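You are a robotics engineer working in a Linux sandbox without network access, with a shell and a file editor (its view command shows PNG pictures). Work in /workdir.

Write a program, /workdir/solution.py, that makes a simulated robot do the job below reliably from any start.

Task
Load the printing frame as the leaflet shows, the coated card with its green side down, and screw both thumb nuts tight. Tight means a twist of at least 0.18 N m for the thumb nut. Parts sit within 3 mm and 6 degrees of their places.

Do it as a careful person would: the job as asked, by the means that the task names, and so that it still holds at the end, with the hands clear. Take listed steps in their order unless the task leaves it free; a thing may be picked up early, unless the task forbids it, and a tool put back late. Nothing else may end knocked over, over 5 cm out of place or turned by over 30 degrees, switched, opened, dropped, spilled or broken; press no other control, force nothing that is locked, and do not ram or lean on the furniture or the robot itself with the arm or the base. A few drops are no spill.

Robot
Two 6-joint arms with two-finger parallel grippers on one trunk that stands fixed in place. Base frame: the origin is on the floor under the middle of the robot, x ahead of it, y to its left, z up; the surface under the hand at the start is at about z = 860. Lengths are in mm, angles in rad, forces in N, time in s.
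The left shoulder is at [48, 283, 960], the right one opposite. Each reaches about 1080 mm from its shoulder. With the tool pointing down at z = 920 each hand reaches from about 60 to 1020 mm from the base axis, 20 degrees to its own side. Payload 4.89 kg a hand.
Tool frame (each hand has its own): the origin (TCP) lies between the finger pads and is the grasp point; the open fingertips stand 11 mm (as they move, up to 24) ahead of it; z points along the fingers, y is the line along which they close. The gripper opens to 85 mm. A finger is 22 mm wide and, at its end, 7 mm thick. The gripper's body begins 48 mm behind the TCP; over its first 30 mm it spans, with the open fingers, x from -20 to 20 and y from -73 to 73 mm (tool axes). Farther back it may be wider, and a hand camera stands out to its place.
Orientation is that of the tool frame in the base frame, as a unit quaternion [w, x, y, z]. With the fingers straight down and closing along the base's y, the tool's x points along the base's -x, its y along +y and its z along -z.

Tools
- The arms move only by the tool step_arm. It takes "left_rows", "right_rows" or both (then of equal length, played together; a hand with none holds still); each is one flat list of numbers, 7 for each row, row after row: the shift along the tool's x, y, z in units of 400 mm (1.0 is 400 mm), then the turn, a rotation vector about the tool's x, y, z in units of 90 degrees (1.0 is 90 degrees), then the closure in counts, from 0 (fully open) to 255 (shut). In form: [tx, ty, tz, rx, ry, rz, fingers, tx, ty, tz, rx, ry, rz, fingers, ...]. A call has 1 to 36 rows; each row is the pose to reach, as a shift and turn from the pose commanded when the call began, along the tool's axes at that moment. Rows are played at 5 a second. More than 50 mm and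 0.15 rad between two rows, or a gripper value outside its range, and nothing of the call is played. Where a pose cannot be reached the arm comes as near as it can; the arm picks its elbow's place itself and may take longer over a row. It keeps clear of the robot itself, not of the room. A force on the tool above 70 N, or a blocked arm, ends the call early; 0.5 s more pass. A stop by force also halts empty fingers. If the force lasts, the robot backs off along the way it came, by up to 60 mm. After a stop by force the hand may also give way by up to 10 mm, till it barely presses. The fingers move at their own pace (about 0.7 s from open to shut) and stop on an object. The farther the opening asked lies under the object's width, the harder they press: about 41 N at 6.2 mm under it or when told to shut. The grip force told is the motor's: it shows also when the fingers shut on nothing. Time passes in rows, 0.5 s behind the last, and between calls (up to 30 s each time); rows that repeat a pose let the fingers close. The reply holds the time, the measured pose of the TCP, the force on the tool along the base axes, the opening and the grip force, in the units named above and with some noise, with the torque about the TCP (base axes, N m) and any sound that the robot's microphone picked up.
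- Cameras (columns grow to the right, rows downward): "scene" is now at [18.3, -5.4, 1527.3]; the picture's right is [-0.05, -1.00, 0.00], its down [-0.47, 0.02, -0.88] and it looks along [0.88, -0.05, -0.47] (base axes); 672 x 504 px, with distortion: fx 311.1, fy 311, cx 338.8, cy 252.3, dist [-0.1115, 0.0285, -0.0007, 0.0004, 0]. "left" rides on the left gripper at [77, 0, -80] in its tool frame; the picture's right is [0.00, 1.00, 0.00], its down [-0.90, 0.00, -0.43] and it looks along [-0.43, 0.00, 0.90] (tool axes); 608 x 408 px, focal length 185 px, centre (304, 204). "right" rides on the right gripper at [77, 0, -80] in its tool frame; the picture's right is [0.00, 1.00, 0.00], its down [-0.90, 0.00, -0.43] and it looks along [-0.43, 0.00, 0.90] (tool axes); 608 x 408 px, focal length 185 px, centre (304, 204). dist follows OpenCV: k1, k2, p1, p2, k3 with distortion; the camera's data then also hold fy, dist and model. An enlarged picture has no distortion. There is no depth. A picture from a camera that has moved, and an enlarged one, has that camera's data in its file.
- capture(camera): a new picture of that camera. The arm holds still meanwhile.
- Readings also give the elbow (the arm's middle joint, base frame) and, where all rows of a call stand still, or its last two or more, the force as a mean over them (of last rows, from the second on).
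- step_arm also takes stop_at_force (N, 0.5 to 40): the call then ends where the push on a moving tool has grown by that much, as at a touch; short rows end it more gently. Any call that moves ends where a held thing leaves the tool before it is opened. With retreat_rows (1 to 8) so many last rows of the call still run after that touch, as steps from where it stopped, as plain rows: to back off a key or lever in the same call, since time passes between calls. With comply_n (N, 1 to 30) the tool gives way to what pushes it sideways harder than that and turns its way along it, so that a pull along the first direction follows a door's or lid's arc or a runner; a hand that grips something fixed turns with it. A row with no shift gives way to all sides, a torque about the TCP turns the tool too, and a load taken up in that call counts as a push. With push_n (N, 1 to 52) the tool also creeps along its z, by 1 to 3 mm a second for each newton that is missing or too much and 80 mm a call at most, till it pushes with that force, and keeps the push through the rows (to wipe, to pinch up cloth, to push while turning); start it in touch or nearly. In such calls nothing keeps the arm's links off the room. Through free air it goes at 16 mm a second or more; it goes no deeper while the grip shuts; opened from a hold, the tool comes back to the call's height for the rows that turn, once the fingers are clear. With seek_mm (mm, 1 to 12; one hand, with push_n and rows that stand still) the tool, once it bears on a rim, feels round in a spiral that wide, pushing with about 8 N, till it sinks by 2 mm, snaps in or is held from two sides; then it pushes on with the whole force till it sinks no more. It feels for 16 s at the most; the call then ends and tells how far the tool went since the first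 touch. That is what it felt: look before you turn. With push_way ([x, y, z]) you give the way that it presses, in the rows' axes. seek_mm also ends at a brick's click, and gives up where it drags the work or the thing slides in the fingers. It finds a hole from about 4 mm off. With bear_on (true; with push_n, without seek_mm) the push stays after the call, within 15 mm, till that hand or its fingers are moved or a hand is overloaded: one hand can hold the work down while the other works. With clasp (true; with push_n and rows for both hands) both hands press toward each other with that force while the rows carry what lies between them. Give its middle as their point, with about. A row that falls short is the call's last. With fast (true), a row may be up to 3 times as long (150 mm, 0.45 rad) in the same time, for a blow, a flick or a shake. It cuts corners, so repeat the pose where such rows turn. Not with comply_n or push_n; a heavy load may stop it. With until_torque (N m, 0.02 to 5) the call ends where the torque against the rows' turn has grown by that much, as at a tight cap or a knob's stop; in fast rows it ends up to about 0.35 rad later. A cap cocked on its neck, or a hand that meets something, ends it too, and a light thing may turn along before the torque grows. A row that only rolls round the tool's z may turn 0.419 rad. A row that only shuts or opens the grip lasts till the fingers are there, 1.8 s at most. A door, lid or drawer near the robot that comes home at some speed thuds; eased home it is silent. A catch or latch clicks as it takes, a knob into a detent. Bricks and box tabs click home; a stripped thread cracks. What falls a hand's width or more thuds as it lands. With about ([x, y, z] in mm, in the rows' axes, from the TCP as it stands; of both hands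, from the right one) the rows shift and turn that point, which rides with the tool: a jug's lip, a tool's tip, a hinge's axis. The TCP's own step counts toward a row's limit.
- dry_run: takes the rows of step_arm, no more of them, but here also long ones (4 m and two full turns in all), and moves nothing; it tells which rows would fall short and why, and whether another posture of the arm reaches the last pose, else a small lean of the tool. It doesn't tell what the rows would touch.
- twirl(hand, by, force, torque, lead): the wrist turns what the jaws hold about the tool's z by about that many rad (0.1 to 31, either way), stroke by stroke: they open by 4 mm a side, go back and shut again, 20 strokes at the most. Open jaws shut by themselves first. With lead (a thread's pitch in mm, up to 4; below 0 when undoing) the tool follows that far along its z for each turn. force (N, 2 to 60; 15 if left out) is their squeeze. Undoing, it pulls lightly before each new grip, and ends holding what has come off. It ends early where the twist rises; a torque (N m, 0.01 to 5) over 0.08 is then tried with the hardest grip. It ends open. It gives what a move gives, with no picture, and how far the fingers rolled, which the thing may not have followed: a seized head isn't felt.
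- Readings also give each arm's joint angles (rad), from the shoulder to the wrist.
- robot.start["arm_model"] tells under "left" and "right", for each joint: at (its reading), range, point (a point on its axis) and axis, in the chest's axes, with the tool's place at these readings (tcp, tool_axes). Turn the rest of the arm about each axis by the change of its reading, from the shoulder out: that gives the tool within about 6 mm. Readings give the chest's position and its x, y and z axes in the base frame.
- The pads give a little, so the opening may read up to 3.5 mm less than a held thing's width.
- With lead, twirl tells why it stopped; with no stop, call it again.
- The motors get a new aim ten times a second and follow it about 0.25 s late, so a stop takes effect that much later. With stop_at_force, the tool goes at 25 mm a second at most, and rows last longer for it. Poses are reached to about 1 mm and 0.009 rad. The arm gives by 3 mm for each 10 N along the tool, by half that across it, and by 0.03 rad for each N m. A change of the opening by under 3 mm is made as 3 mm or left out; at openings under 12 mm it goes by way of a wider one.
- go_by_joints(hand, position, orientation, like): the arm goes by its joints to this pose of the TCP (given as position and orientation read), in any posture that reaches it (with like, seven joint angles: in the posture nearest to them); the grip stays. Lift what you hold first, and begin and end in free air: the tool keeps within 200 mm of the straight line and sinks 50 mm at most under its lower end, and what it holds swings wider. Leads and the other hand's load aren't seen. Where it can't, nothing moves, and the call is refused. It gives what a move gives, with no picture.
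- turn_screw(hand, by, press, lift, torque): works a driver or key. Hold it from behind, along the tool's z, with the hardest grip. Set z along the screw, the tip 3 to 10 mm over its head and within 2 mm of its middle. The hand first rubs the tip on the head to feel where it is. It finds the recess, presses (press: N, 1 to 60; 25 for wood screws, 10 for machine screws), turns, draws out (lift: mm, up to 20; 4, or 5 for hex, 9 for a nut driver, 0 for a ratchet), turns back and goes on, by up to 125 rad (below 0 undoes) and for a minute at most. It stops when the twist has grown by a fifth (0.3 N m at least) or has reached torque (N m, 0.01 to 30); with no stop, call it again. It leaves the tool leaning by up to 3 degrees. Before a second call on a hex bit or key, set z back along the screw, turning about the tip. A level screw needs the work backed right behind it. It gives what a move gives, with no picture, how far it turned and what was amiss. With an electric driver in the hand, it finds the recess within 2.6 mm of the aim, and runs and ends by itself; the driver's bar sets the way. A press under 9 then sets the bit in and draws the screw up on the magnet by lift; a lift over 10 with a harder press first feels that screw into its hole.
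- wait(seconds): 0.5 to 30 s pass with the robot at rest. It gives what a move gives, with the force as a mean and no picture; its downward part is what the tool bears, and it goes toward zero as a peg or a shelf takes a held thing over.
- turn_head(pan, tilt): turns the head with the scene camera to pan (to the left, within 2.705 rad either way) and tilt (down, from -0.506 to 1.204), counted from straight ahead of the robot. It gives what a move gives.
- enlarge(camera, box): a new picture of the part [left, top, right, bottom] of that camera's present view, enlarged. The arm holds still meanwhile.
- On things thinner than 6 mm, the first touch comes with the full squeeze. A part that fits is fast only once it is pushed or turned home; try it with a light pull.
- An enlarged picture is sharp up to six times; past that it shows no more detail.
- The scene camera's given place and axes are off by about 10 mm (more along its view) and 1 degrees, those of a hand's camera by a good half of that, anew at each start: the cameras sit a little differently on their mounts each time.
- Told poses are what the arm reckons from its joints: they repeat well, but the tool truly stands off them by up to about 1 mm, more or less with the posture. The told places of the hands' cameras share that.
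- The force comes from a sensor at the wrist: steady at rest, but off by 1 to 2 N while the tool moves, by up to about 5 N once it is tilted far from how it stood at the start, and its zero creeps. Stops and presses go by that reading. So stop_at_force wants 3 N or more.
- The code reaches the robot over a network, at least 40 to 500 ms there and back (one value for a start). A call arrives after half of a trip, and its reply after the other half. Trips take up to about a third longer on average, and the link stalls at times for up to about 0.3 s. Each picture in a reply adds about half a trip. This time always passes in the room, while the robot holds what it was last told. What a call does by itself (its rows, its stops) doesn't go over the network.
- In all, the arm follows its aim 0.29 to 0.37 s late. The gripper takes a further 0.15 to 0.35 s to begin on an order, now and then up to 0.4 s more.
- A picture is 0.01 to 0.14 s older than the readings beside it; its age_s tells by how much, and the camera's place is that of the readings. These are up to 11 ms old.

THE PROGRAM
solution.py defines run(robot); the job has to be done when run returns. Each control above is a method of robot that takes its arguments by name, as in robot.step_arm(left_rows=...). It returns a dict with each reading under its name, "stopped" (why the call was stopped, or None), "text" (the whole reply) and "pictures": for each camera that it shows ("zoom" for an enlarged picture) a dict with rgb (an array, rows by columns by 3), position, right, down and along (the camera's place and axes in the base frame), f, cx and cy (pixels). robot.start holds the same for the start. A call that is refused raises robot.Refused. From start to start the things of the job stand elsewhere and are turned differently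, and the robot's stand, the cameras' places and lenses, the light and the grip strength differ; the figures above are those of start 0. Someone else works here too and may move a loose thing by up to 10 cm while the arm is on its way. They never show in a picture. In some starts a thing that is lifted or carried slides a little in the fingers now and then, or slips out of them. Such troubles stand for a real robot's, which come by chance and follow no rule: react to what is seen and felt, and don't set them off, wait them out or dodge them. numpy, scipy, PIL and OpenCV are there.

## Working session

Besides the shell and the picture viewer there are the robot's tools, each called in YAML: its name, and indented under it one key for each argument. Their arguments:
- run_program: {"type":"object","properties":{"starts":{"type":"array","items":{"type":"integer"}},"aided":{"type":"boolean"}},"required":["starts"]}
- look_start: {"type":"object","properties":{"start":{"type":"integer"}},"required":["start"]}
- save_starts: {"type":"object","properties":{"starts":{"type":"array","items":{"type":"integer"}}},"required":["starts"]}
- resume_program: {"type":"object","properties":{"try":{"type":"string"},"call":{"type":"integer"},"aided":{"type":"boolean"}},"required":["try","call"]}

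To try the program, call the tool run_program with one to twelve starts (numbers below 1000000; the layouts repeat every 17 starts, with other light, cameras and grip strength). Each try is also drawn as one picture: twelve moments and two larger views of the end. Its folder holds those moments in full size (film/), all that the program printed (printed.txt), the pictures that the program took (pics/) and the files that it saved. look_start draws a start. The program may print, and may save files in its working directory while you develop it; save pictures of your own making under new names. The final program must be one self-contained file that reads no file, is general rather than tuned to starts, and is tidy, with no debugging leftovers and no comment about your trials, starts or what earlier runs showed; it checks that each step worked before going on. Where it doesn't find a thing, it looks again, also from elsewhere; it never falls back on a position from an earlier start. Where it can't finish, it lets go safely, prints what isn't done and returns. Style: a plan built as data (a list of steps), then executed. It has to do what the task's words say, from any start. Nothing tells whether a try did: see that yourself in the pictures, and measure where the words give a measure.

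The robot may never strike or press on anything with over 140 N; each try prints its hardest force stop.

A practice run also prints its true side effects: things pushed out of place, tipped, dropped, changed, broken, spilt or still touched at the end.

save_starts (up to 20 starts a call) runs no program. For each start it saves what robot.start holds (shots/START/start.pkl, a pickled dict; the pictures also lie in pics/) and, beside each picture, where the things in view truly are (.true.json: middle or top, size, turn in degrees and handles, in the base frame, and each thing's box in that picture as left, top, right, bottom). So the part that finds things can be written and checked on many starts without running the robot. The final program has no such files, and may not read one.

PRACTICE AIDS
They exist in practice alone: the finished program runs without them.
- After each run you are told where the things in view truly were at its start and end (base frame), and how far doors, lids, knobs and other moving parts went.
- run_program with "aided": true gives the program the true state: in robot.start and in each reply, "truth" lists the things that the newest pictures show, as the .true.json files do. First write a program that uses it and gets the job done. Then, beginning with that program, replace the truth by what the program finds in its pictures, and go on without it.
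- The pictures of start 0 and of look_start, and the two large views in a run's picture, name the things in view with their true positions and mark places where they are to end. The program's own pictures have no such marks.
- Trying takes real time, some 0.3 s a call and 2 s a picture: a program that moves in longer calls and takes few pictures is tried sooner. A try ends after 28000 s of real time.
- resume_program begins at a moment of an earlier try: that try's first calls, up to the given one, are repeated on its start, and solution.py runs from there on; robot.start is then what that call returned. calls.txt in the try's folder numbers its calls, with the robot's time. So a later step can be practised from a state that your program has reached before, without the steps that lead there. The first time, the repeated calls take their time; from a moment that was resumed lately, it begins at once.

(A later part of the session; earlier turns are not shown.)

```bash
cd /workdir/dev; cat p6_job.py
```

```text
# ---------------------------------------------------------------- the job

BENCH_HEIGHT = 860.0
CARRY_HEIGHT, TRANSIT_HEIGHT = BENCH_HEIGHT + 60, BENCH_HEIGHT + 125
SIDES = ((90, 15), (0, -25), (-90, 15), (0, 15))
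LOOKOUTS = ((760, 170), (720, -20), (520, 150), (700, 420))
ATTEMPTS, TIME_ALLOWED, DRAG_FORCE = 12, 3600.0, 5.0
PROOF, WEAK_PROOF = 0.72, 0.55
SWEEP = 120
# The torque (N m) asked of each stroke in turn: less as they go on, for fingers that slip on the nut.
TORQUES = [0.28] * 16 + [0.25] * 8 + [0.22] * 8 + [0.2] * 4


class Hand(Arm):
    """An arm with its camera and the part that it holds."""

    def __init__(self, robot, name, readings):
        super().__init__(robot, name, readings)
        self.lens = robot.start["pictures"][name]
        self.mount = inverse(self.tool) @ camera_pose(self.lens)
        self.correction, self.bench_tone = np.eye(4), 0.0
        self.load = self.hold = None

    @property
    def boxes(self):
        return carried(self.tool, hand_boxes(self.width))

    def look(self, part=None, at=None, border=12.0):
        """A picture of all that the camera sees, or enlarged about a part."""
        size = np.array(self.lens["rgb"].shape[1::-1])
        middle = half = size / 2
        if part:
            points = corners([(at @ place, extent + border) for place, extent in part.body])
            pixels = View(self.lens, self.tool @ self.mount @ self.correction).project(points).clip(0, size)
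            half = size / 2 * max(*(np.ptp(pixels, axis=0) / size), 1 / 7)
            middle = np.clip((pixels.min(axis=0) + pixels.max(axis=0)) / 2, half, size - half)
        reply = self.robot.enlarge(camera=self.name, box=[round(n) for n in (*(middle - half), *(middle + half))])
        self.readings.update(reply)
        picture = reply["pictures"]["zoom"]
        return View(picture, camera_pose(picture) @ self.correction, self.bench_tone, self.boxes)

    def raised(self, tool, height=CARRY_HEIGHT):
        """A tool pose, lifted till the fingers and their load are over a height."""
        solids = hand_boxes(self.width) + (carried(self.hold, self.load.body) if self.load else [])
        return self.within_reach(shift(z=max(height - corners(carried(tool, solids))[:, 2].min(), 0)) @ tool)

    def travel(self, target, **options):
        """Rise, cross over and come down onto the target."""
        distance = np.linalg.norm((target - self.tool)[:2, 3])
        height = CARRY_HEIGHT if self.load or distance < 200 else TRANSIT_HEIGHT
        self.go(self.raised(self.tool, height), self.raised(target, height), target,
                step=30 if self.load else 40, **options)

    def park(self):
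        rest = shift(430, 390 * self.side, 1120) @ pointing_down(0)
        if gap(self.tool, rest)[0] > 20:
            self.travel(rest, opening=FULL_OPENING, within=10)

    def grasp(self, part, grip, way):
        """Come in along a way till the fingers are round the part or on what it lies on, and close them."""
        width, target = part.size[0], part.pose @ grip.tool
        advance = closing_advance(width) * target[:3, 2]
        self.go(pose(advance - (14 + part.size[2]) * way) @ target, opening=width + GRIP_ROOM, within=1.0)
        touched = self.feel(pose(advance) @ target, step=3)
        if (target[:3, 3] + advance - self.tool[:3, 3]) @ way > grip.spare + 3:
            raise Trouble(f"the fingers met something over the {part.name}")
        self.move(pose(-advance * (0.6 if touched else 1)) @ self.tool)
        self.fingers(width - part.squeeze)
        if not self.holds(width):
            raise Trouble(f"the fingers missed the {part.name}")
        self.load, self.hold = part, inverse(self.tool) @ part.pose
        self.hold[1, 3] = 0

    def stroke(self, stud, lean):
        """Tool poses that turn a nut clockwise about its stud, leaning toward the shoulder."""
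        tips = pose(stud[:3, 3]) @ shift(z=12 + 0.5 * PAD_HALF * np.sin(np.radians(lean)))
        return [shift(z=yaw / 360 * PITCH) @ tips @ pointing_down(self.heading(stud[:3, 3]) + yaw, -lean)
                @ shift(z=-fingertip_lead(26)) for yaw in np.linspace(SWEEP / 2, -SWEEP / 2, 35)]

    def release(self, way=Z):
        """Open a little and draw back along a way."""
        self.fingers(min(self.width + GRIP_ROOM, FULL_OPENING))
        self.load = None
        self.go(self.within_reach(pose(45 * way) @ self.tool), step=20)


class Job:
    """The steps of the job, each of which checks its own result."""

    def __init__(self, robot):
        readings = dict(robot.start)
        self.hands = [Hand(robot, name, readings) for name in ("left", "right")]
        self.bench = Bench()
        self.strokes = {}

    def use(self, hand):
        """Give a hand the bench to itself."""
        self.hands.sort(key=lambda other: other is not hand)
        self.hands[1].park()
        return hand

    def hand_near(self, point):
        """The hand at work, unless the point lies well to the other's side."""
        return self.use(self.hands[0] if point[1] * self.hands[0].side > -110 else self.hands[1])

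    # ------------------------------------------------------------ looking

    def view_from(self, hand, point, side, height=70):
        """Bring the camera near a point, from one of several sides."""
        yaw, lean = SIDES[side % len(SIDES)]
        if self.bench.frame.pose is not None:
            board, half = self.bench.frame.pose @ BOARD[0], BOARD[1]
            point = apply(board, np.clip(apply(inverse(board), point), (-400, 50 - half[1], 10), (*(half[:2] - 50), 25)))
        tool = pose(point + height * Z) @ pointing_down(yaw * hand.side, lean)
        hand.travel(hand.within_reach(tool), opening=FULL_OPENING)

    def calibrate(self, hand, part, at):
        """Learn how the camera sits on the hand by looking at a plate from all sides."""
        views, sightings = [], []
        for side in range(len(SIDES)):
            self.view_from(hand, at[:3, 3], side)
            views.append(hand.look(part, at, 22))
            sightings.append(locate(views[-1], part, at, 25)[0])
        correction, _, error = mount_correction(views, sightings, part)
        if error > 0.5:
            raise Trouble(f"the views of the {part.name} do not agree")
        hand.correction = hand.correction @ correction

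    def candidates(self, view, part, margin=np.inf):
        """Places in a wide view that have the part's colour and size, within a margin of the board, best first."""
        yaw = 0 if part.pose is None else yaw_of(part.pose)
        level = shift(*view.eye[:2], BENCH_HEIGHT + (26 if part is self.bench.frame else 15)) @ turn(Z, yaw)
        swing = 0 if isinstance(part, Nut) else 90
        found = [item for colours, _ in part.faces for item in spot(view, part, colours, level, (300, 300), swing)]
        found = [at for _, at in sorted(found, key=lambda item: -item[0])]
        if self.bench.frame.pose is not None:
            found = [at for at in found if self.bench.beyond_board(at[:3, 3]) < margin]
        if isinstance(part, Nut):
            others = [nut.pose for nut in self.bench.nuts if nut is not part and nut.pose is not None]
            found = [at for at in found if all(gap(at, other)[0] > 22 for other in others)]
        return found[:3]

    def recognise(self, hand, view, part, margin, proof=PROOF):
        """Enlarge the likely places of a wide view until one of them is the part."""
        for guess in self.candidates(view, part, margin):
            guess = self.bench.settled(part, guess)
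            try:
                if isinstance(part, Nut):
                    sighting = self.sight_nut(hand, part, guess, 20)
                    at, error, _ = guess_nut([sighting], part, guess[:3, 3])
                    if error > 0.3 / proof or abs(at - guess)[2, 3] > 18 / proof:
                        continue
                    part.pose = fit_nut([sighting], part, guess, (30, 30, 1, 0.1, 0.1))[0]
                else:
                    self.measure(hand, part, guess, 20, proof)
                return True
            except Trouble:
                pass
        return False

    def lookout(self, hand, x=760, y=170):
        self.use(hand).travel(shift(x, y * hand.side, BENCH_HEIGHT + 200) @ pointing_down(0, -15), opening=FULL_OPENING)
        return hand.look()

    def search(self, part, nearby=False):
        """Look for a part about where it was last, then over the whole bench."""
        for proof in (PROOF, WEAK_PROOF):
            if part.pose is not None and (nearby or proof < PROOF):
                hand = self.hand_near(part.pose[:3, 3])
                for side in range(3):
                    self.view_from(hand, part.pose[:3, 3], side, 130)
                    if self.recognise(hand, hand.look(), part, 90, proof):
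                        return
            for hand, (x, y) in product(list(self.hands), LOOKOUTS):
                if self.recognise(hand, self.lookout(hand, x, y), part, 250, proof):
                    return
        raise Trouble(f"the {part.name} is nowhere to be seen")

    def sight_nut(self, hand, nut, guess, border):
        return nut_marks(hand.look(nut, guess, border), guess[:3, 3], self.bench.bodies(nut), self.bench.brass_things(nut))

    def measure_nut(self, hand, nut, guess, slack):
        at, error = fit_nut([self.sight_nut(hand, nut, guess, 12)], nut, guess, slack)
        if error > 0.7:
            raise Trouble(f"the {nut.name} does not lie as it did")
        nut.pose = at

    def measure(self, hand, part, guess, reach=8.0, proof=PROOF):
        """Update a part's pose from one enlarged picture.  proof: the share of its outline that must fit."""
        if isinstance(part, Nut):
            return self.measure_nut(hand, part, guess, (reach / 5,) * 3 + (reach / 160,) * 2)
        view = hand.look(part, guess, reach + 4)
        others = self.bench.bodies(part) + self.hands[1].boxes
        if part is self.bench.frame:
            slack = (reach, reach, reach, 0.004, 0.004, reach / 200)
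            at, support = fit_edges([view], part, levelled(guess), slack, others, WIDE_REACHES[reach <= 8:])
        else:
            at, support = locate(view, part, guess, reach, others, any(each.load is part for each in self.hands))
        if support < proof:
            raise Trouble(f"the outline of the {part.name} does not fit")
        if part is self.bench.frame:
            self.bench.move_frame(levelled(at))
        else:
            part.pose = at

    def study_nut(self, hand, nut, first_side):
        """Look at a loose nut from several sides until it is clear how it lies."""
        sightings = []
        for side in range(first_side, first_side + len(SIDES)):
            self.view_from(hand, nut.pose[:3, 3], side)
            sightings.append(self.sight_nut(hand, nut, nut.pose, 16))
            if len(sightings) > 1:
                at, error, rival = guess_nut(sightings, nut, nut.pose[:3, 3])
                if error < 0.4 and rival > 1.25 * error or error < 0.5 and len(sightings) == len(SIDES):
                    nut.pose = at
                    return
        raise Trouble(f"it is unclear how the {nut.name} lies")

    def check_frame(self, hand):
        self.measure(hand, self.bench.frame, self.bench.frame.pose, 4, WEAK_PROOF)

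    def find(self, part):
        """Measure a part from close by, and the frame if it is near; search for what has gone."""
        for side in range(len(SIDES)):
            if self.hands[0].readings["time"] > TIME_ALLOWED:
                raise Trouble("the job has taken too long")
            missing = part
            try:
                if part.pose is None:
                    self.search(part)
                hand = self.hand_near(part.pose[:3, 3])
                self.view_from(hand, part.pose[:3, 3], side)
                if self.bench.is_near_frame(part.pose):
                    missing = self.bench.frame
                    self.check_frame(hand)
                    missing = part
                if isinstance(part, Nut):
                    return self.study_nut(hand, part, side)
                return self.measure(hand, part, part.pose, 12, PROOF if side < 2 else WEAK_PROOF)
            except Trouble as trouble:
                print(f"Looking again: {trouble}.")
                self.search(missing, nearby=side % 2 == 0)
        raise Trouble(f"the {part.name} cannot be made out")

    def survey(self):
        """Set up each hand's camera and find the frame and the parts."""
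        bench = self.bench
        for hand in list(self.hands):
            for attempt in range(3):
                view = self.lookout(hand, 760 - 50 * attempt)
                _, rgb, seen = view.plan_view(shift(700, 0, BENCH_HEIGHT), 250, 400, 5)
                hand.bench_tone = view.bench_tone = np.median(tones(rgb[seen]), axis=0)
                plates = [(part, at) for part in map(bench.part, ("coated card", "felt pad", "pressure back"))
                          for at in self.candidates(view, part)[:1]]
                plates.sort(key=lambda plate: np.linalg.norm(plate[1][:3, 3] - view.eye))
                try:
                    if plates:
                        self.calibrate(hand, *plates[attempt % len(plates)])
                        break
                except Trouble as trouble:
                    print(f"Looking again: {trouble}.")
            else:
                raise Trouble(f"the {hand.name} camera found no plate to be set up on")
            view = self.lookout(hand)
            for part in [bench.frame] + bench.parts:
                if part.pose is None or part.pose[1, 3] * hand.side > 0 and not isinstance(part, Nut):
                    self.recognise(hand, view, part, 60, WEAK_PROOF if part is bench.frame else PROOF)
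        for part in [bench.frame] + bench.parts:
            if part.pose is None:
                self.search(part)
            if type(part) is Part:
                bench.note_rails(part)

    # ------------------------------------------------------------ moving parts

    def shove(self, part):
        """Slide a part that cannot be gripped to a flat, open place."""
        hand, start, end, pressing = self.bench.best_shove(part, self.hands)
        self.use(hand).travel(shift(z=20) @ start, opening=0, within=1.0)
        touched = hand.feel(shift(z=-5 * pressing) @ start)
        way = (end - start)[:3, 3]
        if touched and pressing:
            hand.move(pose(way) @ hand.tool, step=4, push_n=DRAG_FORCE, push_way=(-start[2, :3]).tolist())
        else:
            hand.feel(pose(way + 0.5 * touched * Z) @ hand.tool, step=4)
        hand.move(hand.raised(hand.tool), step=20)
        part.pose = self.bench.settled(part, pose(0.7 * way) @ part.pose)

    def pick_up(self, part, hand, grip):
        self.use(hand).travel(hand.within_reach(shift(z=45) @ part.pose @ grip.tool), opening=FULL_OPENING)
        if self.bench.is_near_frame(part.pose):
            self.check_frame(hand)
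        before = part.pose
        self.measure(hand, part, part.pose, 8, WEAK_PROOF)
        if gap(before, part.pose)[0] > 1.5 or gap(before, part.pose)[1] > 3:
            _, grip = self.bench.best_grip(part, [hand])
            hand.travel(hand.within_reach(shift(z=45) @ part.pose @ grip.tool))
        closing = (part.pose @ grip.tool)[:3, 1]
        hand.grasp(part, grip, unit(closing[2] * closing - Z))
        return hand

    def check_hold(self, hand):
        """Measure how the part sits in the fingers; where the picture does not tell, the last measure stands."""
        part = hand.load
        if not hand.holds(part.size[0]):
            raise Trouble(f"the {part.name} has left the fingers")
        for reach, proof in ((8, PROOF), (25, PROOF), (8, WEAK_PROOF)):
            try:
                self.measure(hand, part, hand.tool @ hand.hold, reach, proof)
                hand.hold = inverse(hand.tool) @ part.pose
                return
            except Trouble as trouble:
                print(f"Looking again: {trouble}.")

    def goal_for(self, hand, aim=None):
        """Where the part in the hand is to go; an earlier aim is kept while it can be."""
        part, bench = hand.load, self.bench
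        goals = bench.goals(part)
        kept = [goal for goal in goals if aim and max(gap(goal.pose, aim.pose)) < 7]
        for choice in (kept, goals):
            _, goal = bench.best_goal(hand, part, inverse(hand.hold), choice, bench.obstacles(part), LEAST_MARGIN)
            if goal:
                return goal
        raise Trouble(f"there is no place for the {part.name}")

    def hand_over(self, giver, goal):
        """Hold the card upright and let the other hand take it from its other face."""
        part, taker = giver.load, self.hands[1]
        giver.travel(goal.pose @ inverse(giver.hold))
        part.pose = giver.tool @ giver.hold
        _, grip = self.bench.best_grip(part, [taker], lambda tool: tool[:3, 2] @ part.pose[:3, 2] < 0
                                       and tool[2, 3] < part.pose[2, 3] + 16)
        taker.travel(part.pose @ shift(z=55) @ grip.tool, opening=FULL_OPENING)
        self.hands.reverse()
        self.measure(taker, part, part.pose, 12, WEAK_PROOF)
        taker.grasp(part, grip, -part.pose[:3, 2])
        giver.release(-giver.tool[:3, 2])
        return self.use(taker)

    def deliver(self, hand):
        """Bring the part in the hand to its seat, or as far toward it as this grip allows."""
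        goal, close = self.goal_for(hand), False
        for _ in range(8):
            if goal.kind == "other hand":
                hand = self.hand_over(hand, goal)
                goal, close = self.goal_for(hand), False
                continue
            above = shift(z=goal.entry + 7) @ goal.pose @ inverse(hand.hold)
            if close:
                hand.go(above, step=15)
            else:
                hand.travel(hand.raised(shift(z=3) @ above))
            self.check_hold(hand)
            if goal.kind == "seat":
                self.check_frame(hand)
            aim, goal = goal, self.goal_for(hand, goal)
            was_close, close = close, max(gap(aim.pose, goal.pose)) < 7
            if was_close and close:
                return self.lower(hand, goal)
        raise Trouble(f"the {hand.load.name} does not stay put in the fingers")

    def lower(self, hand, goal):
        """Feel the part down and let it go; where it stops on the rim of its place, try a little to each side."""
        part, target = hand.load, goal.pose @ inverse(hand.hold)
        for aside in [(0, 0), *circle(0.8, count=6), *circle(1.6, count=8)]:
            hand.go(shift(*aside, goal.entry + 3) @ target, within=0.6)
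            hand.feel(shift(*aside, -1.5) @ target)
            if not hand.holds(part.size[0]):
                raise Trouble(f"the {part.name} has left the fingers")
            if goal.kind != "seat" or hand.tool[2, 3] - target[2, 3] < min(goal.drop + 1, goal.entry - 0.7):
                hand.move(shift(z=0.7) @ hand.tool)
                part.pose = goal.pose
                return hand.release()
            hand.move(shift(z=4) @ hand.tool)
        raise Trouble(f"the {part.name} does not go into its place")

    def let_go(self):
        """Set down whatever is held and draw the hands back."""
        for hand in self.hands:
            if hand.load:
                hand.load.pose = self.bench.settled(hand.load, hand.tool @ hand.hold)
                if hand.holds(hand.load.size[0]):
                    hand.feel(shift(z=BENCH_HEIGHT - hand.tool[2, 3]) @ hand.tool, step=4)
            if hand.tool[2, 3] < TRANSIT_HEIGHT + 30:
                hand.release(Z if hand.tool[2, 2] < -0.6 else -hand.tool[:3, 2])
            hand.load = None

    def put_in_place(self, name):
        part = self.bench.part(name)
        for _ in range(5):
            self.find(part)
            if self.bench.is_seated(part):
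                return
            try:
                hand, grip = self.bench.best_grip(part, self.hands)
            except Trouble:
                self.shove(part)
            else:
                self.deliver(self.pick_up(part, hand, grip))
        raise Trouble(f"the {name} is still not in its place")

    # ------------------------------------------------------------ screwing

    def best_stroke(self, nut):
        """The hand that turns a nut with the least lean, and the poses of its stroke."""
        for lean, hand in product(range(0, 26, 2), self.hands):
            stroke = hand.stroke(self.bench.nearest_stud(nut), lean)
            if hand.reaches(*stroke, spare=8):
                return hand, stroke
        raise Trouble(f"the {nut.name} is out of reach")

    def inspect_nut(self, nut):
        """Make sure that a nut is on its stud and plan its strokes.  Returns the gap under its hub."""
        bench, (hand, stroke) = self.bench, self.best_stroke(nut)
        self.use(hand).travel(hand.within_reach(shift(z=30) @ stroke[0]), opening=FULL_OPENING)
        try:
            self.check_frame(hand)
            stud = bench.nearest_stud(nut)
            self.measure_nut(hand, nut, stud @ shift(z=nut.pose[2, 3] - stud[2, 3]), (0.1, 0.1, 5, 0.01, 0.01))
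        except Trouble as trouble:
            print(f"Looking again: {trouble}.")
            self.strokes.pop(nut, None)
            self.put_in_place(nut.name)
        self.strokes.setdefault(nut, self.best_stroke(nut))
        return nut.pose[2, 3] - bench.frame.pose[2, 3] - nut.seat + FREE_THREAD

    def twist(self, nut, torque, opening, fast=False):
        """Make one stroke on a nut.  Returns how far it turned before it resisted with that torque.

        The next stroke is shifted the way that the nut pulled the hand, so that the board is not dragged.
        """
        (hand, stroke), width = self.strokes.pop(nut), nut.size[0]
        if gap(hand.tool, stroke[0])[0] < 20:
            hand.go(stroke[0], step_angle=20, fast=True, within=1.0)
        else:
            self.use(hand).travel(shift(z=22) @ stroke[0], opening=width + GRIP_ROOM, within=1.0)
            if hand.feel(stroke[0], force=5, step=4):
                raise Trouble(f"the fingers met something at the {nut.name}")
        unloaded = hand.force
        hand.fingers(opening)
        if not hand.holds(width):
            raise Trouble(f"the fingers missed the {nut.name}")
        first_force = hand.force
        rows = [(tool, opening) for tool in (stroke[4::5] if fast else stroke[1:])]
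        stopped = hand.play(rows, until_torque=torque, fast=fast)
        pull, turned = (first_force + hand.force) / 2 - unloaded, gap(stroke[0], hand.tool)[1]
        hand.fingers(width + GRIP_ROOM)
        if stopped and "torque" not in stopped:
            raise Trouble(f"the stroke on the {nut.name} was {stopped}")
        self.strokes[nut] = hand, [shift(*np.clip(ARM_GIVE * pull[:2], -1, 1)) @ tool for tool in stroke]
        return turned if stopped else np.inf

    def run_down(self, name):
        """Turn a nut down until it is just clear of the bar."""
        nut = self.bench.part(name)
        for _ in range(5):
            clear = min(self.inspect_nut(nut), FREE_THREAD)
            if clear < 2.5:
                return
            for _ in range(int((clear - 1) / PITCH * 360 / SWEEP)):
                if self.twist(nut, 0.15, nut.size[0] - SQUEEZE, fast=True) < np.inf:
                    break
        raise Trouble(f"the {nut.name} does not go down its stud")

    def tighten(self):
        """Tighten the nuts by turns, so that the bar stays level, until neither gives any more."""
        nuts = self.bench.nuts
        for nut in nuts:
            if nut not in self.strokes:
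                self.inspect_nut(nut)
        firm = {}
        for torque, nut in zip(TORQUES, cycle(nuts)):
            firm[nut] = self.twist(nut, torque, 0) < 40
            if sum(firm.values()) == len(nuts):
                break
        else:
            raise Trouble("the nuts do not get tight")
        if sum(map(self.inspect_nut, nuts)) > 4:
            raise Trouble("a nut is stuck before it bears on the bar")

    def clear_away(self):
        for hand in self.hands:
            hand.park()


PLAN = [
    ("find the frame and the parts", Job.survey),
    ("lay in the glass pane", Job.put_in_place, "glass pane"),
    ("lay in the negative", Job.put_in_place, "negative"),
    ("lay in the coated card, green side down", Job.put_in_place, "coated card"),
    ("lay in the felt pad", Job.put_in_place, "felt pad"),
    ("lay in the pressure back", Job.put_in_place, "pressure back"),
    ("put the pressure bar over the studs", Job.put_in_place, "pressure bar"),
    ("set the first nut on a stud", Job.put_in_place, "first nut"),
    ("run the first nut down", Job.run_down, "first nut"),
    ("set the second nut on a stud", Job.put_in_place, "second nut"),
    ("run the second nut down", Job.run_down, "second nut"),
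    ("tighten both nuts", Job.tighten),
    ("take the hands clear", Job.clear_away),
]


def run(robot):
    job = Job(robot)

    def succeeds(action, *arguments):
        try:
            action(job, *arguments)
            return True
        except (Trouble, robot.Refused, ValueError) as trouble:
            print(f"Setback: {trouble}.")
            return False

    for index, (description, *step) in enumerate(PLAN):
        for _ in range(ATTEMPTS):
            if succeeds(*step):
                print(f"Done: {description}.")
                break
            succeeds(Job.let_go)
        else:
            succeeds(Job.clear_away)
            print(f"Not done: {'; '.join(entry[0] for entry in PLAN[index:])}.")
            return
```

```bash
cd /workdir/dev; cat p4_vision.py; cat debug.py x_drop.py res.py w0.py w8.py
```

```text
# ---------------------------------------------------------------- vision

# Colours as logarithms of red / green, green / blue and brightness against the bench: mean and spread.
COLOURS = {
    "wood": ((0.005, 0.025, 0.10), (0.03, 0.05, 0.40)),
    "teal": ((-0.37, -0.16, 0.23), (0.05, 0.05, 0.35)),
    "black": ((-0.14, -0.26, -1.10), (0.06, 0.08, 0.40)),
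    "white": ((-0.17, -0.21, 0.40), (0.04, 0.05, 0.40)),
    "green": ((-0.27, 0.64, 0.37), (0.06, 0.15, 0.40)),
    "cream": ((-0.14, -0.17, 0.50), (0.035, 0.045, 0.35)),
    "red": ((0.86, -0.16, -0.80), (0.20, 0.10, 0.40)),
    "orange": ((0.16, 0.21, 0.10), (0.04, 0.07, 0.35)),
    "steel": ((-0.13, -0.19, 0.12), (0.04, 0.06, 0.50)),
    "mahogany": ((0.09, -0.10, -0.55), (0.08, 0.07, 0.40)),
}


def tones(rgb):
    red, green, blue = np.moveaxis(np.log(rgb + 4.0), -1, 0)
    return np.stack([red - green, green - blue, green], axis=-1)


def camera_pose(picture):
    return pose(picture["position"], np.transpose([picture["right"], picture["down"], picture["along"]]))


class View:
    """A picture, where it was taken from, and the boxes that hide a part of it."""

    def __init__(self, picture, camera, bench_tone=0.0, screens=()):
        self.rgb = cv2.GaussianBlur(picture["rgb"].astype(np.float32), (0, 0), 1.0)
        self.focal, self.centre = picture["f"], np.array([picture["cx"], picture["cy"]]) - 0.5
        self.camera, self.bench_tone, self.screens = camera, bench_tone, list(screens)

    @property
    def eye(self):
        return self.camera[:3, 3]

    def project(self, points):
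        local = apply(inverse(self.camera), points)
        return local[..., :2] / np.maximum(local[..., 2:], 1e-3) * self.focal + self.centre

    def rays(self, pixels):
        """Directions in the camera's own axes."""
        return np.concatenate([(pixels - self.centre) / self.focal, np.ones_like(pixels[..., :1])], axis=-1)

    def sample(self, pixels):
        return cv2.remap(self.rgb, pixels.astype(np.float32), None, cv2.INTER_LINEAR, borderMode=cv2.BORDER_REPLICATE)

    def blocked(self, points, boxes, margin):
        """Which points have one of the boxes in front of them."""
        if not len(boxes):
            return np.zeros(len(points), bool)
        enter, leave = crossings(self.eye, points - self.eye, boxes, margin)
        return ((enter < leave) & (enter < 1) & (leave > 0)).any(axis=0)

    def shows(self, points, others=()):
        """Which points lie in the picture with nothing in front of them."""
        pixels = self.project(points)
        inside = ((pixels > 3) & (pixels < np.array(self.rgb.shape[1::-1]) - 4)).all(axis=1)
        return inside & ~self.blocked(points, self.screens, 0.5) & ~self.blocked(points, others, -0.3)

    def likeness(self, rgb, colours):
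        """From 0 to 1, how much more like one of these colours than like bare wood each pixel is."""
        tone = tones(rgb) - self.bench_tone
        if "brass" in colours:
            glare = (rgb[..., 1] > 235) & (rgb[..., 2] < 0.85 * rgb[..., 1])
            return np.maximum(expit((tone[..., 1] - tone[..., 0] - 0.23) * 30) * (tone[..., 0] > -0.16), glare)

        def distance(colour):
            return np.sum(((tone - COLOURS[colour][0]) / COLOURS[colour][1]) ** 2, axis=-1)
        return expit((np.minimum(distance("wood"), 14) - np.min([distance(c) for c in colours], axis=0)) / 2)

    def plan_view(self, plane, half_x, half_y, cell):
        """The picture laid flat on a plane: its grid of points, their colours and which are seen."""
        xs, ys = (np.arange(-(half // cell), half // cell + 1) * cell for half in (half_x, half_y))
        grid = apply(plane, np.stack([*np.meshgrid(xs, ys, indexing="ij"), np.zeros((len(xs), len(ys)))], axis=-1))
        return grid, self.sample(self.project(grid)), self.shows(grid.reshape(-1, 3)).reshape(grid.shape[:2])


def spot(view, part, colours, around, reach, swing=90):
    """Places near a pose where the part's colours fill its outline and end there: (score, pose), best first."""
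    cell = 1.0 if max(reach) < 40 else 2.0
    radius = np.hypot(*part.size[:2]) / 2 + 6
    grid, rgb, seen = view.plan_view(around @ shift(z=part.face_height), reach[0] + radius, reach[1] + radius, cell)
    like = ((view.likeness(rgb, colours) - 0.5) * seen).astype(np.float32)
    border = int(radius // cell)
    x, y = np.meshgrid(*[np.arange(-border, border + 1) * cell] * 2, indexing="ij")
    yaws = np.arange(-swing, swing + 1, 5 if swing > 20 else 2.5)
    scores = []
    for cos, sin in zip(np.cos(np.radians(yaws)), np.sin(np.radians(yaws))):
        beyond = np.maximum(abs(x * cos + y * sin) - part.size[0] / 2, abs(y * cos - x * sin) - part.size[1] / 2)
        inside, fringe = (beyond < 0) & (beyond > -part.solid_depth), (beyond > 0) & (beyond < 6)
        kernel = (inside / inside.sum() - 0.7 * fringe / fringe.sum()).astype(np.float32)
        scores.append(cv2.filter2D(like, -1, kernel)[border:-border, border:-border] + 0.15)
    best, which = np.max(scores, axis=0), np.argmax(scores, axis=0)
    peaks = np.argwhere((best == ndimage.maximum_filter(best, int(30 / cell))) & (best > 0.4))
    found = [(best[i, j], pose(grid[i + border, j + border], around[:3, :3]) @ turn(Z, yaws[which[i, j]])
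              @ shift(z=-part.face_height)) for i, j in peaks]
    return sorted(found, key=lambda item: -item[0])


def edge_marks(view, part, at, reach, others=()):
    """Look for the part's edges within a reach of where they should be.

    Returns the model points that found an edge, the normals (camera axes) of the planes through the
    camera and those edges, and the support: the share of the visible points that found one close by,
    where the edges along and across the part count alike.
    """
    points, along, top, flank = part.edges.transpose(1, 0, 2)
    to_eye = apply(inverse(at), view.eye) - points
    facing = np.maximum(np.sum(top * to_eye, axis=1), np.sum(flank * to_eye, axis=1)) > 0
    wanted = facing & view.shows(apply(at, points), others)
    points, along, scale = points[wanted], along[wanted], view.focal / np.linalg.norm(to_eye[wanted], axis=1)
    if len(points) < 20:
        return points[:0], points[:0], 0.0
    pixels = view.project(apply(at, points))
    tangent = unit(view.project(apply(at, points + along)) - pixels)
    normal = tangent[:, ::-1] * (1, -1)
    width = max(reach * scale.mean(), 1.0)
    offsets = np.arange(-np.ceil(2 * width) - 2, np.ceil(2 * width) + 2.1, 0.5)
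    lines = pixels[:, None] + offsets[:, None] * normal[:, None]
    profile = np.mean([view.sample(lines + slide * tangent[:, None]) for slide in (-2, -1, 0, 1, 2)], axis=0)
    steps = profile[:, 2:] - profile[:, :-2]
    if part.glossy:
        redness, blueness, _ = view.bench_tone + COLOURS["white"][0]
        sheen = unit(np.exp([redness, 0, -blueness]))
        steps = 2.5 * (steps - 0.85 * (steps @ sheen)[..., None] * sheen)
    slope = np.linalg.norm(steps, axis=2)
    before, here, after = slope[:, :-2], slope[:, 1:-1], slope[:, 2:]
    contrast = here / (profile[:, 2:-2].mean(axis=2) + 30)
    merit = ((here >= before) & (here > after) & (contrast > 0.015)) * contrast / (contrast + 0.08)
    choice = np.argmax(merit * np.exp(-(offsets[2:-2] / width) ** 2 / 2), axis=1)
    before, here, after, merit, contrast = (values[np.arange(len(points)), choice]
                                            for values in (before, here, after, merit, contrast))
    offset = offsets[2:-2][choice] + 0.25 * (before - after) / np.minimum(before - 2 * here + after, -1e-6)
    hit = merit > 0
    edge = (pixels + offset[:, None] * normal)[hit]
    planes = unit(np.cross(view.rays(edge), view.rays(edge + tangent[hit])))
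    close = hit & (contrast > 0.03) & (abs(offset) < np.maximum(0.4 * scale, 1.0))
    lengthwise = abs(along[:, 1]) > 0.7
    return points[hit], planes, np.mean([close[group].mean() for group in (lengthwise, ~lengthwise) if group.any()])


def misfit(points, planes, at, camera):
    return np.sum(apply(inverse(camera) @ at, points) * planes, axis=1)


WIDE_REACHES = (6.0, 4.0, 3.0, 2.0, 1.2, 0.7, 0.4)


def fit_edges(views, part, guess, slack, others=(), reaches=WIDE_REACHES[2:]):
    """Settle a part's edges onto those in the views.  slack: how far (mm, rad) the guess may be out."""
    change = np.zeros(6)
    for reach in reaches:
        marks = [(*edge_marks(view, part, nudged(guess, change), reach, others)[:2], view) for view in views]

        def residuals(trial):
            at = nudged(guess, trial)
            return np.concatenate([softened(misfit(points, planes, at, view.camera), reach / 2) / 0.7
                                   for points, planes, view in marks] + [trial / slack])
        change = least_squares(residuals, change, method="lm", x_scale=slack, max_nfev=60).x
    at = nudged(guess, change)
    return at, min(edge_marks(view, part, at, reaches[-1], others)[2] for view in views)


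def softened(errors, scale):
    """Errors whose squares grow only slowly beyond a scale, so that stray marks count for little."""
    return np.sign(errors) * scale * np.sqrt(np.log1p((errors / scale) ** 2))


def locate(view, part, guess, reach, others=(), held=False):
    """The pose of a flat part within a reach of a guess, by its colour and then by its edges, and their support."""
    under = OVER if apply(inverse(guess), view.eye)[2] < 0 else np.eye(4)
    guess = guess @ under
    plane = guess if held else levelled(guess)
    found = [(score, at, side) for (colours, side), height in product(part.faces, (0, -0.6 * reach, 0.6 * reach))
             for score, at in spot(view, part, colours, plane @ shift(z=height), (reach, reach), 10 + reach / 2)]
    if not found and not held:
        raise Trouble(f"the {part.name} is not where it was")
    _, start, side = max(found, key=lambda item: item[0], default=(0, guess, under))
    starts = [start, guess] if held or gap(start, guess)[0] < 10 else [start]
    slack = (3, 3, 3, 0.05, 0.004 if held or part.holes else 0.05, 0.05)
    fits = [fit_edges([view], part, at, slack, others) for at in starts]
    for tilt in ((0, 0, 0), (0.2, 0, 0), (-0.2, 0, 0), (0, 0.25, 0), (0, -0.25, 0))[:3 if held else 5]:
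        if max(support for _, support in fits) < 0.85:
            slack = (10, 10, 20, 0.2, 0.004 if held else 0.2 * part.size[0] / part.size[1], 0.1)
            fits.append(fit_edges([view], part, start @ spin(tilt), slack, others, WIDE_REACHES))
    at, support = max(fits, key=lambda fit: fit[1] - min(0.01 * angle(fit[0][:3, 2], plane[:3, 2]), 0.05))
    return at @ (under if held else side), support


def mount_correction(views, sightings, part):
    """How the camera truly sits on its mount, from one still part that it saw from several sides."""
    marks = [edge_marks(view, part, at, 0.4)[:2] for view, at in zip(views, sightings)]

    def residuals(trial):
        correction, at = nudged(np.eye(4), trial[:6]), nudged(sightings[0], trial[6:])
        errors = [softened(misfit(*mark, at, view.camera @ correction), 1.0) for mark, view in zip(marks, views)]
        return np.concatenate(errors + [trial[:6] / (5, 5, 10, 0.01, 0.01, 0.01), at[:2, 2] / 0.005])
    result = least_squares(residuals, np.zeros(12), x_scale="jac")
    return nudged(np.eye(4), result.x[:6]), nudged(sightings[0], result.x[6:]), np.sqrt(np.mean(result.fun[:-8] ** 2))


def nut_marks(view, point, others=(), brass_things=()):
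    """The brass blob at a point: the eye, normals of the planes that graze it, and the ray to its hole if seen."""
    pixel, scale = view.project(point), view.focal / np.linalg.norm(point - view.eye)
    rows, columns = np.indices(view.rgb.shape[:2])
    distance = np.hypot(columns - pixel[0], rows - pixel[1]) / scale
    brush = cv2.getStructuringElement(cv2.MORPH_ELLIPSE, (int(scale) * 2 + 1,) * 2)
    brass = ((view.likeness(view.rgb, ("brass",)) > 0.5) & (distance < 45)).astype(np.uint8)
    labels, count = ndimage.label(cv2.morphologyEx(cv2.morphologyEx(brass, cv2.MORPH_CLOSE, brush),
                                                   cv2.MORPH_OPEN, brush))
    central = np.bincount(labels[distance < 14], minlength=count + 2)[1:]
    if central.max() < 100 * scale ** 2:
        raise Trouble("a nut is not where it was")
    blob = ndimage.binary_fill_holes(labels == 1 + central.argmax())
    if blob.sum() > 1500 * scale ** 2:
        raise Trouble("a yellow patch is too large for a nut")
    pixels = np.argwhere(blob)[:, ::-1]
    outward = unit(circle(1.0, count=32))
    rim = pixels[np.argmax(pixels @ outward.T, axis=0)] + 0.3 * outward
    beside = unit(view.rays(rim + 2 * outward)) @ view.camera[:3, :3].T * view.focal / scale
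    true_rim = view.shows(view.eye + 0.93 * beside, others) & ~view.blocked(view.eye + 2 * beside, brass_things, 1.5)
    if true_rim.sum() < 12:
        raise Trouble("a nut is too much hidden")
    planes = unit(np.cross(view.rays(rim + outward[:, ::-1] * (-1, 1)), view.rays(rim)))[true_rim] @ view.camera[:3, :3].T

    green = view.rgb[..., 1]
    surround = cv2.morphologyEx(green, cv2.MORPH_CLOSE, np.ones((int(7.5 * scale),) * 2, np.uint8))
    labels, count = ndimage.label(cv2.morphologyEx((green < 0.7 * surround).astype(np.uint8), cv2.MORPH_OPEN, brush))
    for label in np.setdiff1d(labels[blob], np.append(labels[~blob], 0)):
        dark = labels == label
        near = cv2.dilate(dark.astype(np.uint8), brush)
        border = cv2.dilate(near, brush) > near
        pixels = np.argwhere(dark)[:, ::-1]
        narrow, wide = 4 * np.sqrt(np.linalg.eigvalsh(np.cov(pixels.T))) / scale
        if 5.2 < wide < 7.8 and narrow > 2 and np.percentile(green[border], 10) > 1.3 * np.median(green[dark]):
            return view.eye, planes, unit(view.camera[:3, :3] @ view.rays(pixels.mean(axis=0)))
    return view.eye, planes, None


def fit_nut(sightings, nut, guess, slack):
    """Settle a nut into its outlines.  Returns its pose and the remaining error (mm)."""
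    def residuals(trial):
        at = nudged(guess, np.append(trial, 0))
        middle, axis, errors = at[:3, 3], at[:3, 2], []
        for eye, planes, hole in sightings:
            errors.append(planes @ (middle - eye) + nut.extent(axis, planes))
            if hole is not None:
                mouth = middle + axis * (nut.HEAD_HALF if hole @ axis < 0 else nut.HUB_END)
                errors += [np.cross(hole, mouth - eye)] * 6
        return np.append(softened(np.concatenate(errors), 0.5), trial / slack[:5])
    result = least_squares(residuals, np.zeros(5), method="lm", x_scale=(1, 1, 1, 0.1, 0.1), max_nfev=150)
    return nudged(guess, np.append(result.x, 0)), np.sqrt(np.mean(result.fun[:-5] ** 2))


def guess_nut(sightings, nut, near):
    """Try a nut in all attitudes.  Returns the best pose, its error and the error of the best other attitude."""
    axes = [axis for axis in product((-1, 0, 1), repeat=3) if np.abs(axis).sum() in (1, 3)]
    fits = [fit_nut(sightings, nut, upright(near, axis), (30, 30, 30, 9, 9)) for axis in axes]
    best, error = min(fits, key=lambda fit: fit[1])
    return best, error, min((other for at, other in fits if angle(at[:3, 2], best[:3, 2]) > 15), default=np.inf)


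# ================= DEV ONLY =================
import pickle, time, traceback
np.set_printoptions(precision=1, suppress=True, linewidth=200)
DEV = dict(truth=[], log=open('log.pkl', 'wb'), job=None, n=0, out=open('dev.txt', 'w'))
NAMES = {'negative': 'fern negative', 'first nut': 'thumb nut', 'second nut': 'thumb nut', 'frame': 'printing frame'}
def note(*a):
    j = DEV['job']
    print(f"{j.hands[0].readings['time']:6.1f} #{DEV['n']}", *a, file=DEV['out'], flush=True)
_print = print
def print(*a, **k):
    if 'file' in k: return _print(*a, **k)
    note('>>', *a)
    if not str(a[0]).startswith(('Done', 'Looking')): _print(f"{DEV['job'].hands[0].readings['time']:.0f}s", str(a[0])[:110])
def true_of(part, at):
    ts = [t for t in DEV['truth'] if t['name'] == NAMES.get(part.name, part.name)]
    return min(ts, key=lambda t: np.linalg.norm(t['centre'] - at[:3, 3])) if ts else None
def told(part):
    at = part.pose
    s = f"{at[:3, 3]} yaw {yaw_of(at):.1f} tilt {angle(at[:3, 2], Z):.1f}"
    t = true_of(part, at)
    if t:
        c = apply(at, [0, 0, -2.75]) if isinstance(part, Nut) else at[:3, 3]
        s += f" | err {c - t['centre']} yaw {(t['yaw'] + 180) % 180 - 90:.0f} tilt {t['tilt']}"
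    return s
import os
START = int(os.getcwd().split('start')[-1]) if 'start' in os.getcwd() else 0
RNG = np.random.default_rng(START)
DROPS = {}
def inject(k):
    h = [h for h in DEV['job'].hands if h.name + '_rows' in k][0]
    if not DEV.pop('fresh', False) or not h.load or DROPS.get(h.load.name, 0) <= 0: return None
    DROPS[h.load.name] -= 1
    rows = np.reshape(k[h.name + '_rows'], (-1, 7)); at = int(RNG.integers(1, min(10, len(rows) - 1)))
    rows = rows[:at + 3].copy(); rows[at:, 6] = 255 * (1 - (h.load.size[0] + 9) / FULL_OPENING)
    k[h.name + '_rows'] = [float(x) for x in rows.ravel()]
    note('== INJECTED DROP', h.load.name, 'row', at)
    return 'the held thing left the tool (injected)'
class Spy:
    def __init__(s, robot): s._r = robot; s.start = robot.start; s.Refused = robot.Refused
    def __getattr__(s, name):
        def call(**k):
            DEV['n'] += 1
            if DEV['job'].hands[0].readings['time'] > LIMIT: raise TimeUp()
            dropped = name == 'step_arm' and inject(k)
            r = getattr(s._r, name)(**k)
            if dropped: r['stopped'] = dropped
            if r.get('truth') and name != 'step_arm': DEV['truth'] = r['truth']
            if name == 'enlarge':
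                h = [h for h in DEV['job'].hands if h.name == k['camera']][0]
                p = dict(r['pictures']['zoom']); p['rgb'] = cv2.imencode('.png', p['rgb'])[1]
                pickle.dump(dict(n=DEV['n'], cam=h.name, pic=p, truth=r.get('truth'), tool=h.tool, width=h.width, corr=h.correction, tone=h.bench_tone, ctx=DEV.get('ctx'),
                                       poses={q.name: q.pose for q in DEV['job'].bench.parts + [DEV['job'].bench.frame]}, other=[(o.tool, o.width) for o in DEV['job'].hands if o is not h][0]), DEV['log']); DEV['log'].flush()
            if name == 'step_arm':
                h = [h for h in DEV['job'].hands if h.name + '_rows' in k][0]; row = np.array(k[h.name + '_rows'][-7:]); before = h.tool
                h.readings.update(r); c = DEV.get('cmd' + h.name, before) @ pose(row[:3] * 400) @ spin(row[3:6] * np.pi / 2)
                if r['stopped']: c = h.tool
                DEV['cmd' + h.name] = c; DEV.setdefault('errs', []).append((h.name, bool(r['stopped']), (h.tool - before)[:3, 3], (h.tool - c)[:3, 3], rotation_vector(h.tool @ inverse(c))))
            if name == 'step_arm' and 'tw' in DEV: DEV['tw'].append(f"{h.force[:2]}{h.readings[h.name + '_moment'][2] * 100:.0f}")
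            if r.get('stopped') and 'stop_at_force' not in k and 'torque' not in r['stopped']: note('   stopped:', r['stopped'][:90])
            for l in r['text'].split('\n'):
                if l.startswith(('sound', 'hear')): note('   ', l[:120])
            return r
        return call
def wrap(cls, name, after=None, before=None):
    f = getattr(cls, name)
    def g(*a, **k):
        if before: before(*a, **k)
        t0 = time.process_time()
        try: r = f(*a, **k)
        except Trouble as e:
            note(f'  {name} FAILED', e); raise
        DEV['dt'] = time.process_time() - t0
        if after: after(r, *a, **k)
        return r
    setattr(cls, name, g)
_fe = fit_edges
def fit_edges(*a, **k):
    r = _fe(*a, **k); DEV.setdefault('sup', []).append(round(float(r[1]), 2)); return r
_fn = fit_nut
def fit_nut(*a, **k):
    r = _fn(*a, **k); DEV.setdefault('sup', []).append(round(float(r[1]), 2)); return r
def _ctx(j, hand, part, guess, reach=8.0, proof=0): DEV['ctx'] = (part.name, guess, reach); DEV['sup'] = []
wrap(Job, 'measure', lambda r, j, hand, part, *a: note(f'  {hand.name[0]} sees {part.name}', told(part), DEV['sup']), _ctx)
wrap(Job, 'study_nut', lambda r, j, hand, nut, *a: note(f'  {hand.name[0]} studied {nut.name}', told(nut), sorted(DEV['sup'][-14:])), lambda j, hand, nut, *a: _ctx(j, hand, nut, nut.pose))
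wrap(Job, 'calibrate', lambda r, j, hand, part, at: note('calibrated', hand.name, part.name, hand.correction[:3, 3], np.degrees(rotation_vector(hand.correction))))
def _g(part, grip):
    t = part.pose @ grip.tool; return f"off {apply(grip.tool, [0, 0, fingertip_lead(part.size[0])])} toolz {t[:3, 2] * 10} cam {t[:3, 0] * 10}"
wrap(Bench, 'best_grip', lambda r, b, part, *a: note('grip', r[0].name, _g(part, r[1]), f"({DEV['dt']:.1f}s)"))
wrap(Job, 'goal_for', lambda r, j, hand, *a: note('  goal', r.kind, r.pose[:3, 3], f"{yaw_of(r.pose):.0f} hold", hand.hold[:3, 3]))
wrap(Hand, 'grasp', lambda r, h, part, grip, way: note('  grasped', h.width, h.readings[h.name + '_grasp_force'], 'short by', (h.tool - part.pose @ grip.tool)[:3, 3]))
wrap(Arm, 'feel', lambda r, h, target, **k: note('  feel', r, 'left', (h.tool - target)[:3, 3], 'F', h.force))
wrap(Job, 'inspect_nut', lambda r, j, nut: note('  inspect', j.hands[0].name, nut.name, f'lean {angle(j.strokes[nut][1][0][:3, 2], -Z):.0f} clear {r:.2f}', told(nut), DEV['sup'][-1]))
wrap(Job, 'twist', lambda r, j, nut, torque, *a, **k: note('  twist', j.hands[0].name[0], nut.name, torque, f'{r:.0f}', *DEV.pop('tw')[-4:]), lambda *a, **k: DEV.update(tw=[]))
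wrap(Job, 'sight_nut', None, lambda j, hand, nut, guess, b: DEV.update(ctx=(nut.name, guess, b)))
wrap(Job, 'recognise', lambda r, j, hand, view, part, *a: isinstance(part, Nut) and note('  recognise', part.name, r and told(part), min(DEV['sup'][-15:] or [9])))
wrap(Job, 'search', None, lambda j, part, **k: note('search', part.name))
wrap(Bench, 'best_shove', lambda r, b, part, h: note('shove', part.name, r[0].name, (r[2] - r[1])[:3, 3], 'pressing' * r[3], r[1][:3, 3], f"({DEV['dt']:.1f}s)"))
wrap(Job, 'pick_up', lambda *a: DEV.update(fresh=True))
class TimeUp(BaseException): pass
LIMIT = 1900
_init = Job.__init__
def _i(s, robot): DEV['job'] = s; _init(s, robot)
Job.__init__ = _i
def save_state(tag):
    j = DEV['job']
    DEV.setdefault('states', []).append(dict(n=DEV['n'], tag=tag, parts={p.name: (p.pose, p.home) for p in j.bench.parts + [j.bench.frame]}, hands=[(h.name, h.correction, h.bench_tone) for h in j.hands]))
def _step(f, tag):
    def g(*a):
        note('==', tag); save_state(tag); f(*a)
    return g
PLAN = [(d, _step(f, d), *a) for d, f, *a in PLAN]
_run = run
def run(robot):
    global PLAN
    if 'RESUME' in globals():
        st = pickle.loads(RESUME[0])
        def restore(j):
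            for p in j.bench.parts + [j.bench.frame]: p.pose, p.home = st['parts'][p.name]
            j.hands.sort(key=lambda h: h.name != st['hands'][0][0])
            for h, (_, c, t) in zip(j.hands, st['hands']): h.correction, h.bench_tone, h.opening = c, t, h.width
        PLAN = [('restore', restore)] + PLAN[[s[0].startswith(RESUME[-1]) for s in PLAN].index(True):]
        if 'pictures' not in robot.start or 'left' not in robot.start['pictures'] or 'right' not in robot.start['pictures']:
            robot.start['pictures'] = {n: robot.capture(camera=n)['pictures'][n] for n in ('left', 'right')}
    try: _run(Spy(robot))
    except TimeUp: _print('DEV TIME LIMIT')
    except Exception: _print(traceback.format_exc()[-1500:]); note(traceback.format_exc())
    finally:
        pickle.dump(DEV.get('states'), open('states.pkl', 'wb')); pickle.dump(DEV.get('errs'), open('errs.pkl', 'wb'))
        _print('end', DEV['job'].hands[0].readings['time'], 'calls', DEV['n'], 'cpu', round(time.process_time()))

if START >= 1000:
    LIMIT = 1500
    DROPS.update({p.name: 1 for p in kit()})
    PLAN = [s for s in PLAN if not s[0].startswith(('run the', 'tighten'))]
else:
    LIMIT = 1500
"""res.py RUN CALL ['step to start at']"""
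import sys
from w0 import *
L=load(sys.argv[1]); n=int(sys.argv[2]); keys=[k for k in sorted(L) if k<=n]
first=next(L[k] for k in sorted(L) if all(p is not None for p in L[k]['poses'].values()))
b=bench_of(first)
for p in b.parts:
    if type(p) is Part: b.note_rails(p)
last=L[keys[-1]]
hands=[]
for k in keys[::-1]:
    if L[k]['cam'] not in [h[0] for h in hands]: hands.append((L[k]['cam'],L[k]['corr'],L[k]['tone']))
st=dict(parts={p.name:(last['poses'][p.name],p.home) for p in b.parts+[b.frame]},hands=hands)
open('/tmp/res.py','w').write(f"RESUME=({pickle.dumps(st)!r},{(sys.argv[3:] or [''])[0]!r})\n")
print(keys[-1],[h[0] for h in hands],[p.name for p in b.parts if p.home is not None])
import pickle,glob,sys,time
from data import pic,sheet
for f in ('p1_base','p2_arm','p3_kit','p4_vision','p5_plan','p6_job'): exec(open(f'/workdir/dev/{f}.py').read())
np.set_printoptions(precision=2,suppress=True,linewidth=200)
NAMES = {'negative': 'fern negative', 'first nut': 'thumb nut', 'second nut': 'thumb nut', 'frame': 'printing frame'}
def load(run):
    f=open(glob.glob(f'/workdir/runs/{run}*/log.pkl')[0],'rb'); ls=[]
    try:
        while True:
            x=pickle.load(f); ls+=x if isinstance(x,list) else [x]
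    except (EOFError,pickle.UnpicklingError): return {l['n']:l for l in ls}
def mk(l):
    p=pic(l); return View(p,camera_pose(p)@l['corr'],l['tone'],carried(l['tool'],hand_boxes(l['width'])))
def bench_of(l):
    b=Bench()
    for p in b.parts+[b.frame]: p.pose=l['poses'][p.name]
    return b
def part_of(b,name): return b.frame if name=='frame' else b.part(name)
def others_of(l,b,p): return b.bodies(p)+carried(l['other'][0],hand_boxes(l['other'][1]))
def true_of(l,name,at):
    ts=[t for t in l['truth'] or [] if t['name']==NAMES.get(name,name)]
    return min(ts,key=lambda t:np.linalg.norm(t['centre']-at[:3,3])) if ts else None
def draw(v,items,gain=1):
    im=np.clip(v.rgb*gain,0,255).astype(np.uint8).copy()
    for part,at in items:
        if isinstance(part,Nut):
            for r,z in list(part.RINGS[[0,3,4]])+[(3.2,4.75)]:
                c=v.project(apply(at,np.c_[circle(r,count=40),np.full(40,z)])); cv2.polylines(im,[(c*16).round().astype(np.int32)],True,(0,255,255),1,16,4)
        else:
            for u in v.project(apply(at,part.edges[:,0])):
                if np.abs(u).max()<5000: cv2.circle(im,tuple(int(x) for x in (u*16).round()),8,(0,255,255),-1,16,4)
    return im
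def show(run,ns,cols=3,overlay=True,**k):
    L=load(run); keys=sorted(L); ims=[]
    for n in ns:
        l=L[n]; b=bench_of(l); items=[]
        if l['ctx'] and overlay:
            name=l['ctx'][0]; nxt=L[keys[min(keys.index(n)+1,len(keys)-1)]]['poses'][name]
            items=[(part_of(b,name),nxt if nxt is not None else l['ctx'][1])]
        ims.append(draw(mk(l),items))
    sheet(ims,cols,labels=ns,**k)
if __name__=='__main__' and sys.argv[0].endswith('w0.py'): show(sys.argv[1],[int(x) for x in sys.argv[2:]])
from w0 import *
import types
class R: start=pickle.load(open(glob.glob('/workdir/shots/*/start.pkl')[0],'rb'))
job=Job(R)
for run,n,name in (('020_start6',62,'coated card'),('025_start4',85+3,'negative'),('026_start6',33,'coated card')):
    L=load(run); k=min(x for x in L if x>=n); b=bench_of(L[k]); first=next(L[k] for k in sorted(L) if all(p is not None for p in L[k]['poses'].values()))
    b0=bench_of(first)
    for p,q in zip(b0.parts,b.parts):
        if type(p) is Part: b0.note_rails(p); q.home=p.home
    p=b.part(name)
    for at in (shift(653,133,868)@turn(Y,-13)@OVER, shift(632,133,861.5)@OVER, shift(765,30,878)@turn(Y,-22), shift(825,140,878)@turn(X,-14)):
        p.pose=at; t=time.time()
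        try: h,s,e,pr=b.best_shove(p,job.hands); print(run,h.name,s[:3,3],s[:3,2],(e-s)[:3,3],pr,round(time.time()-t,1))
        except Trouble as e: print(run,e)
```

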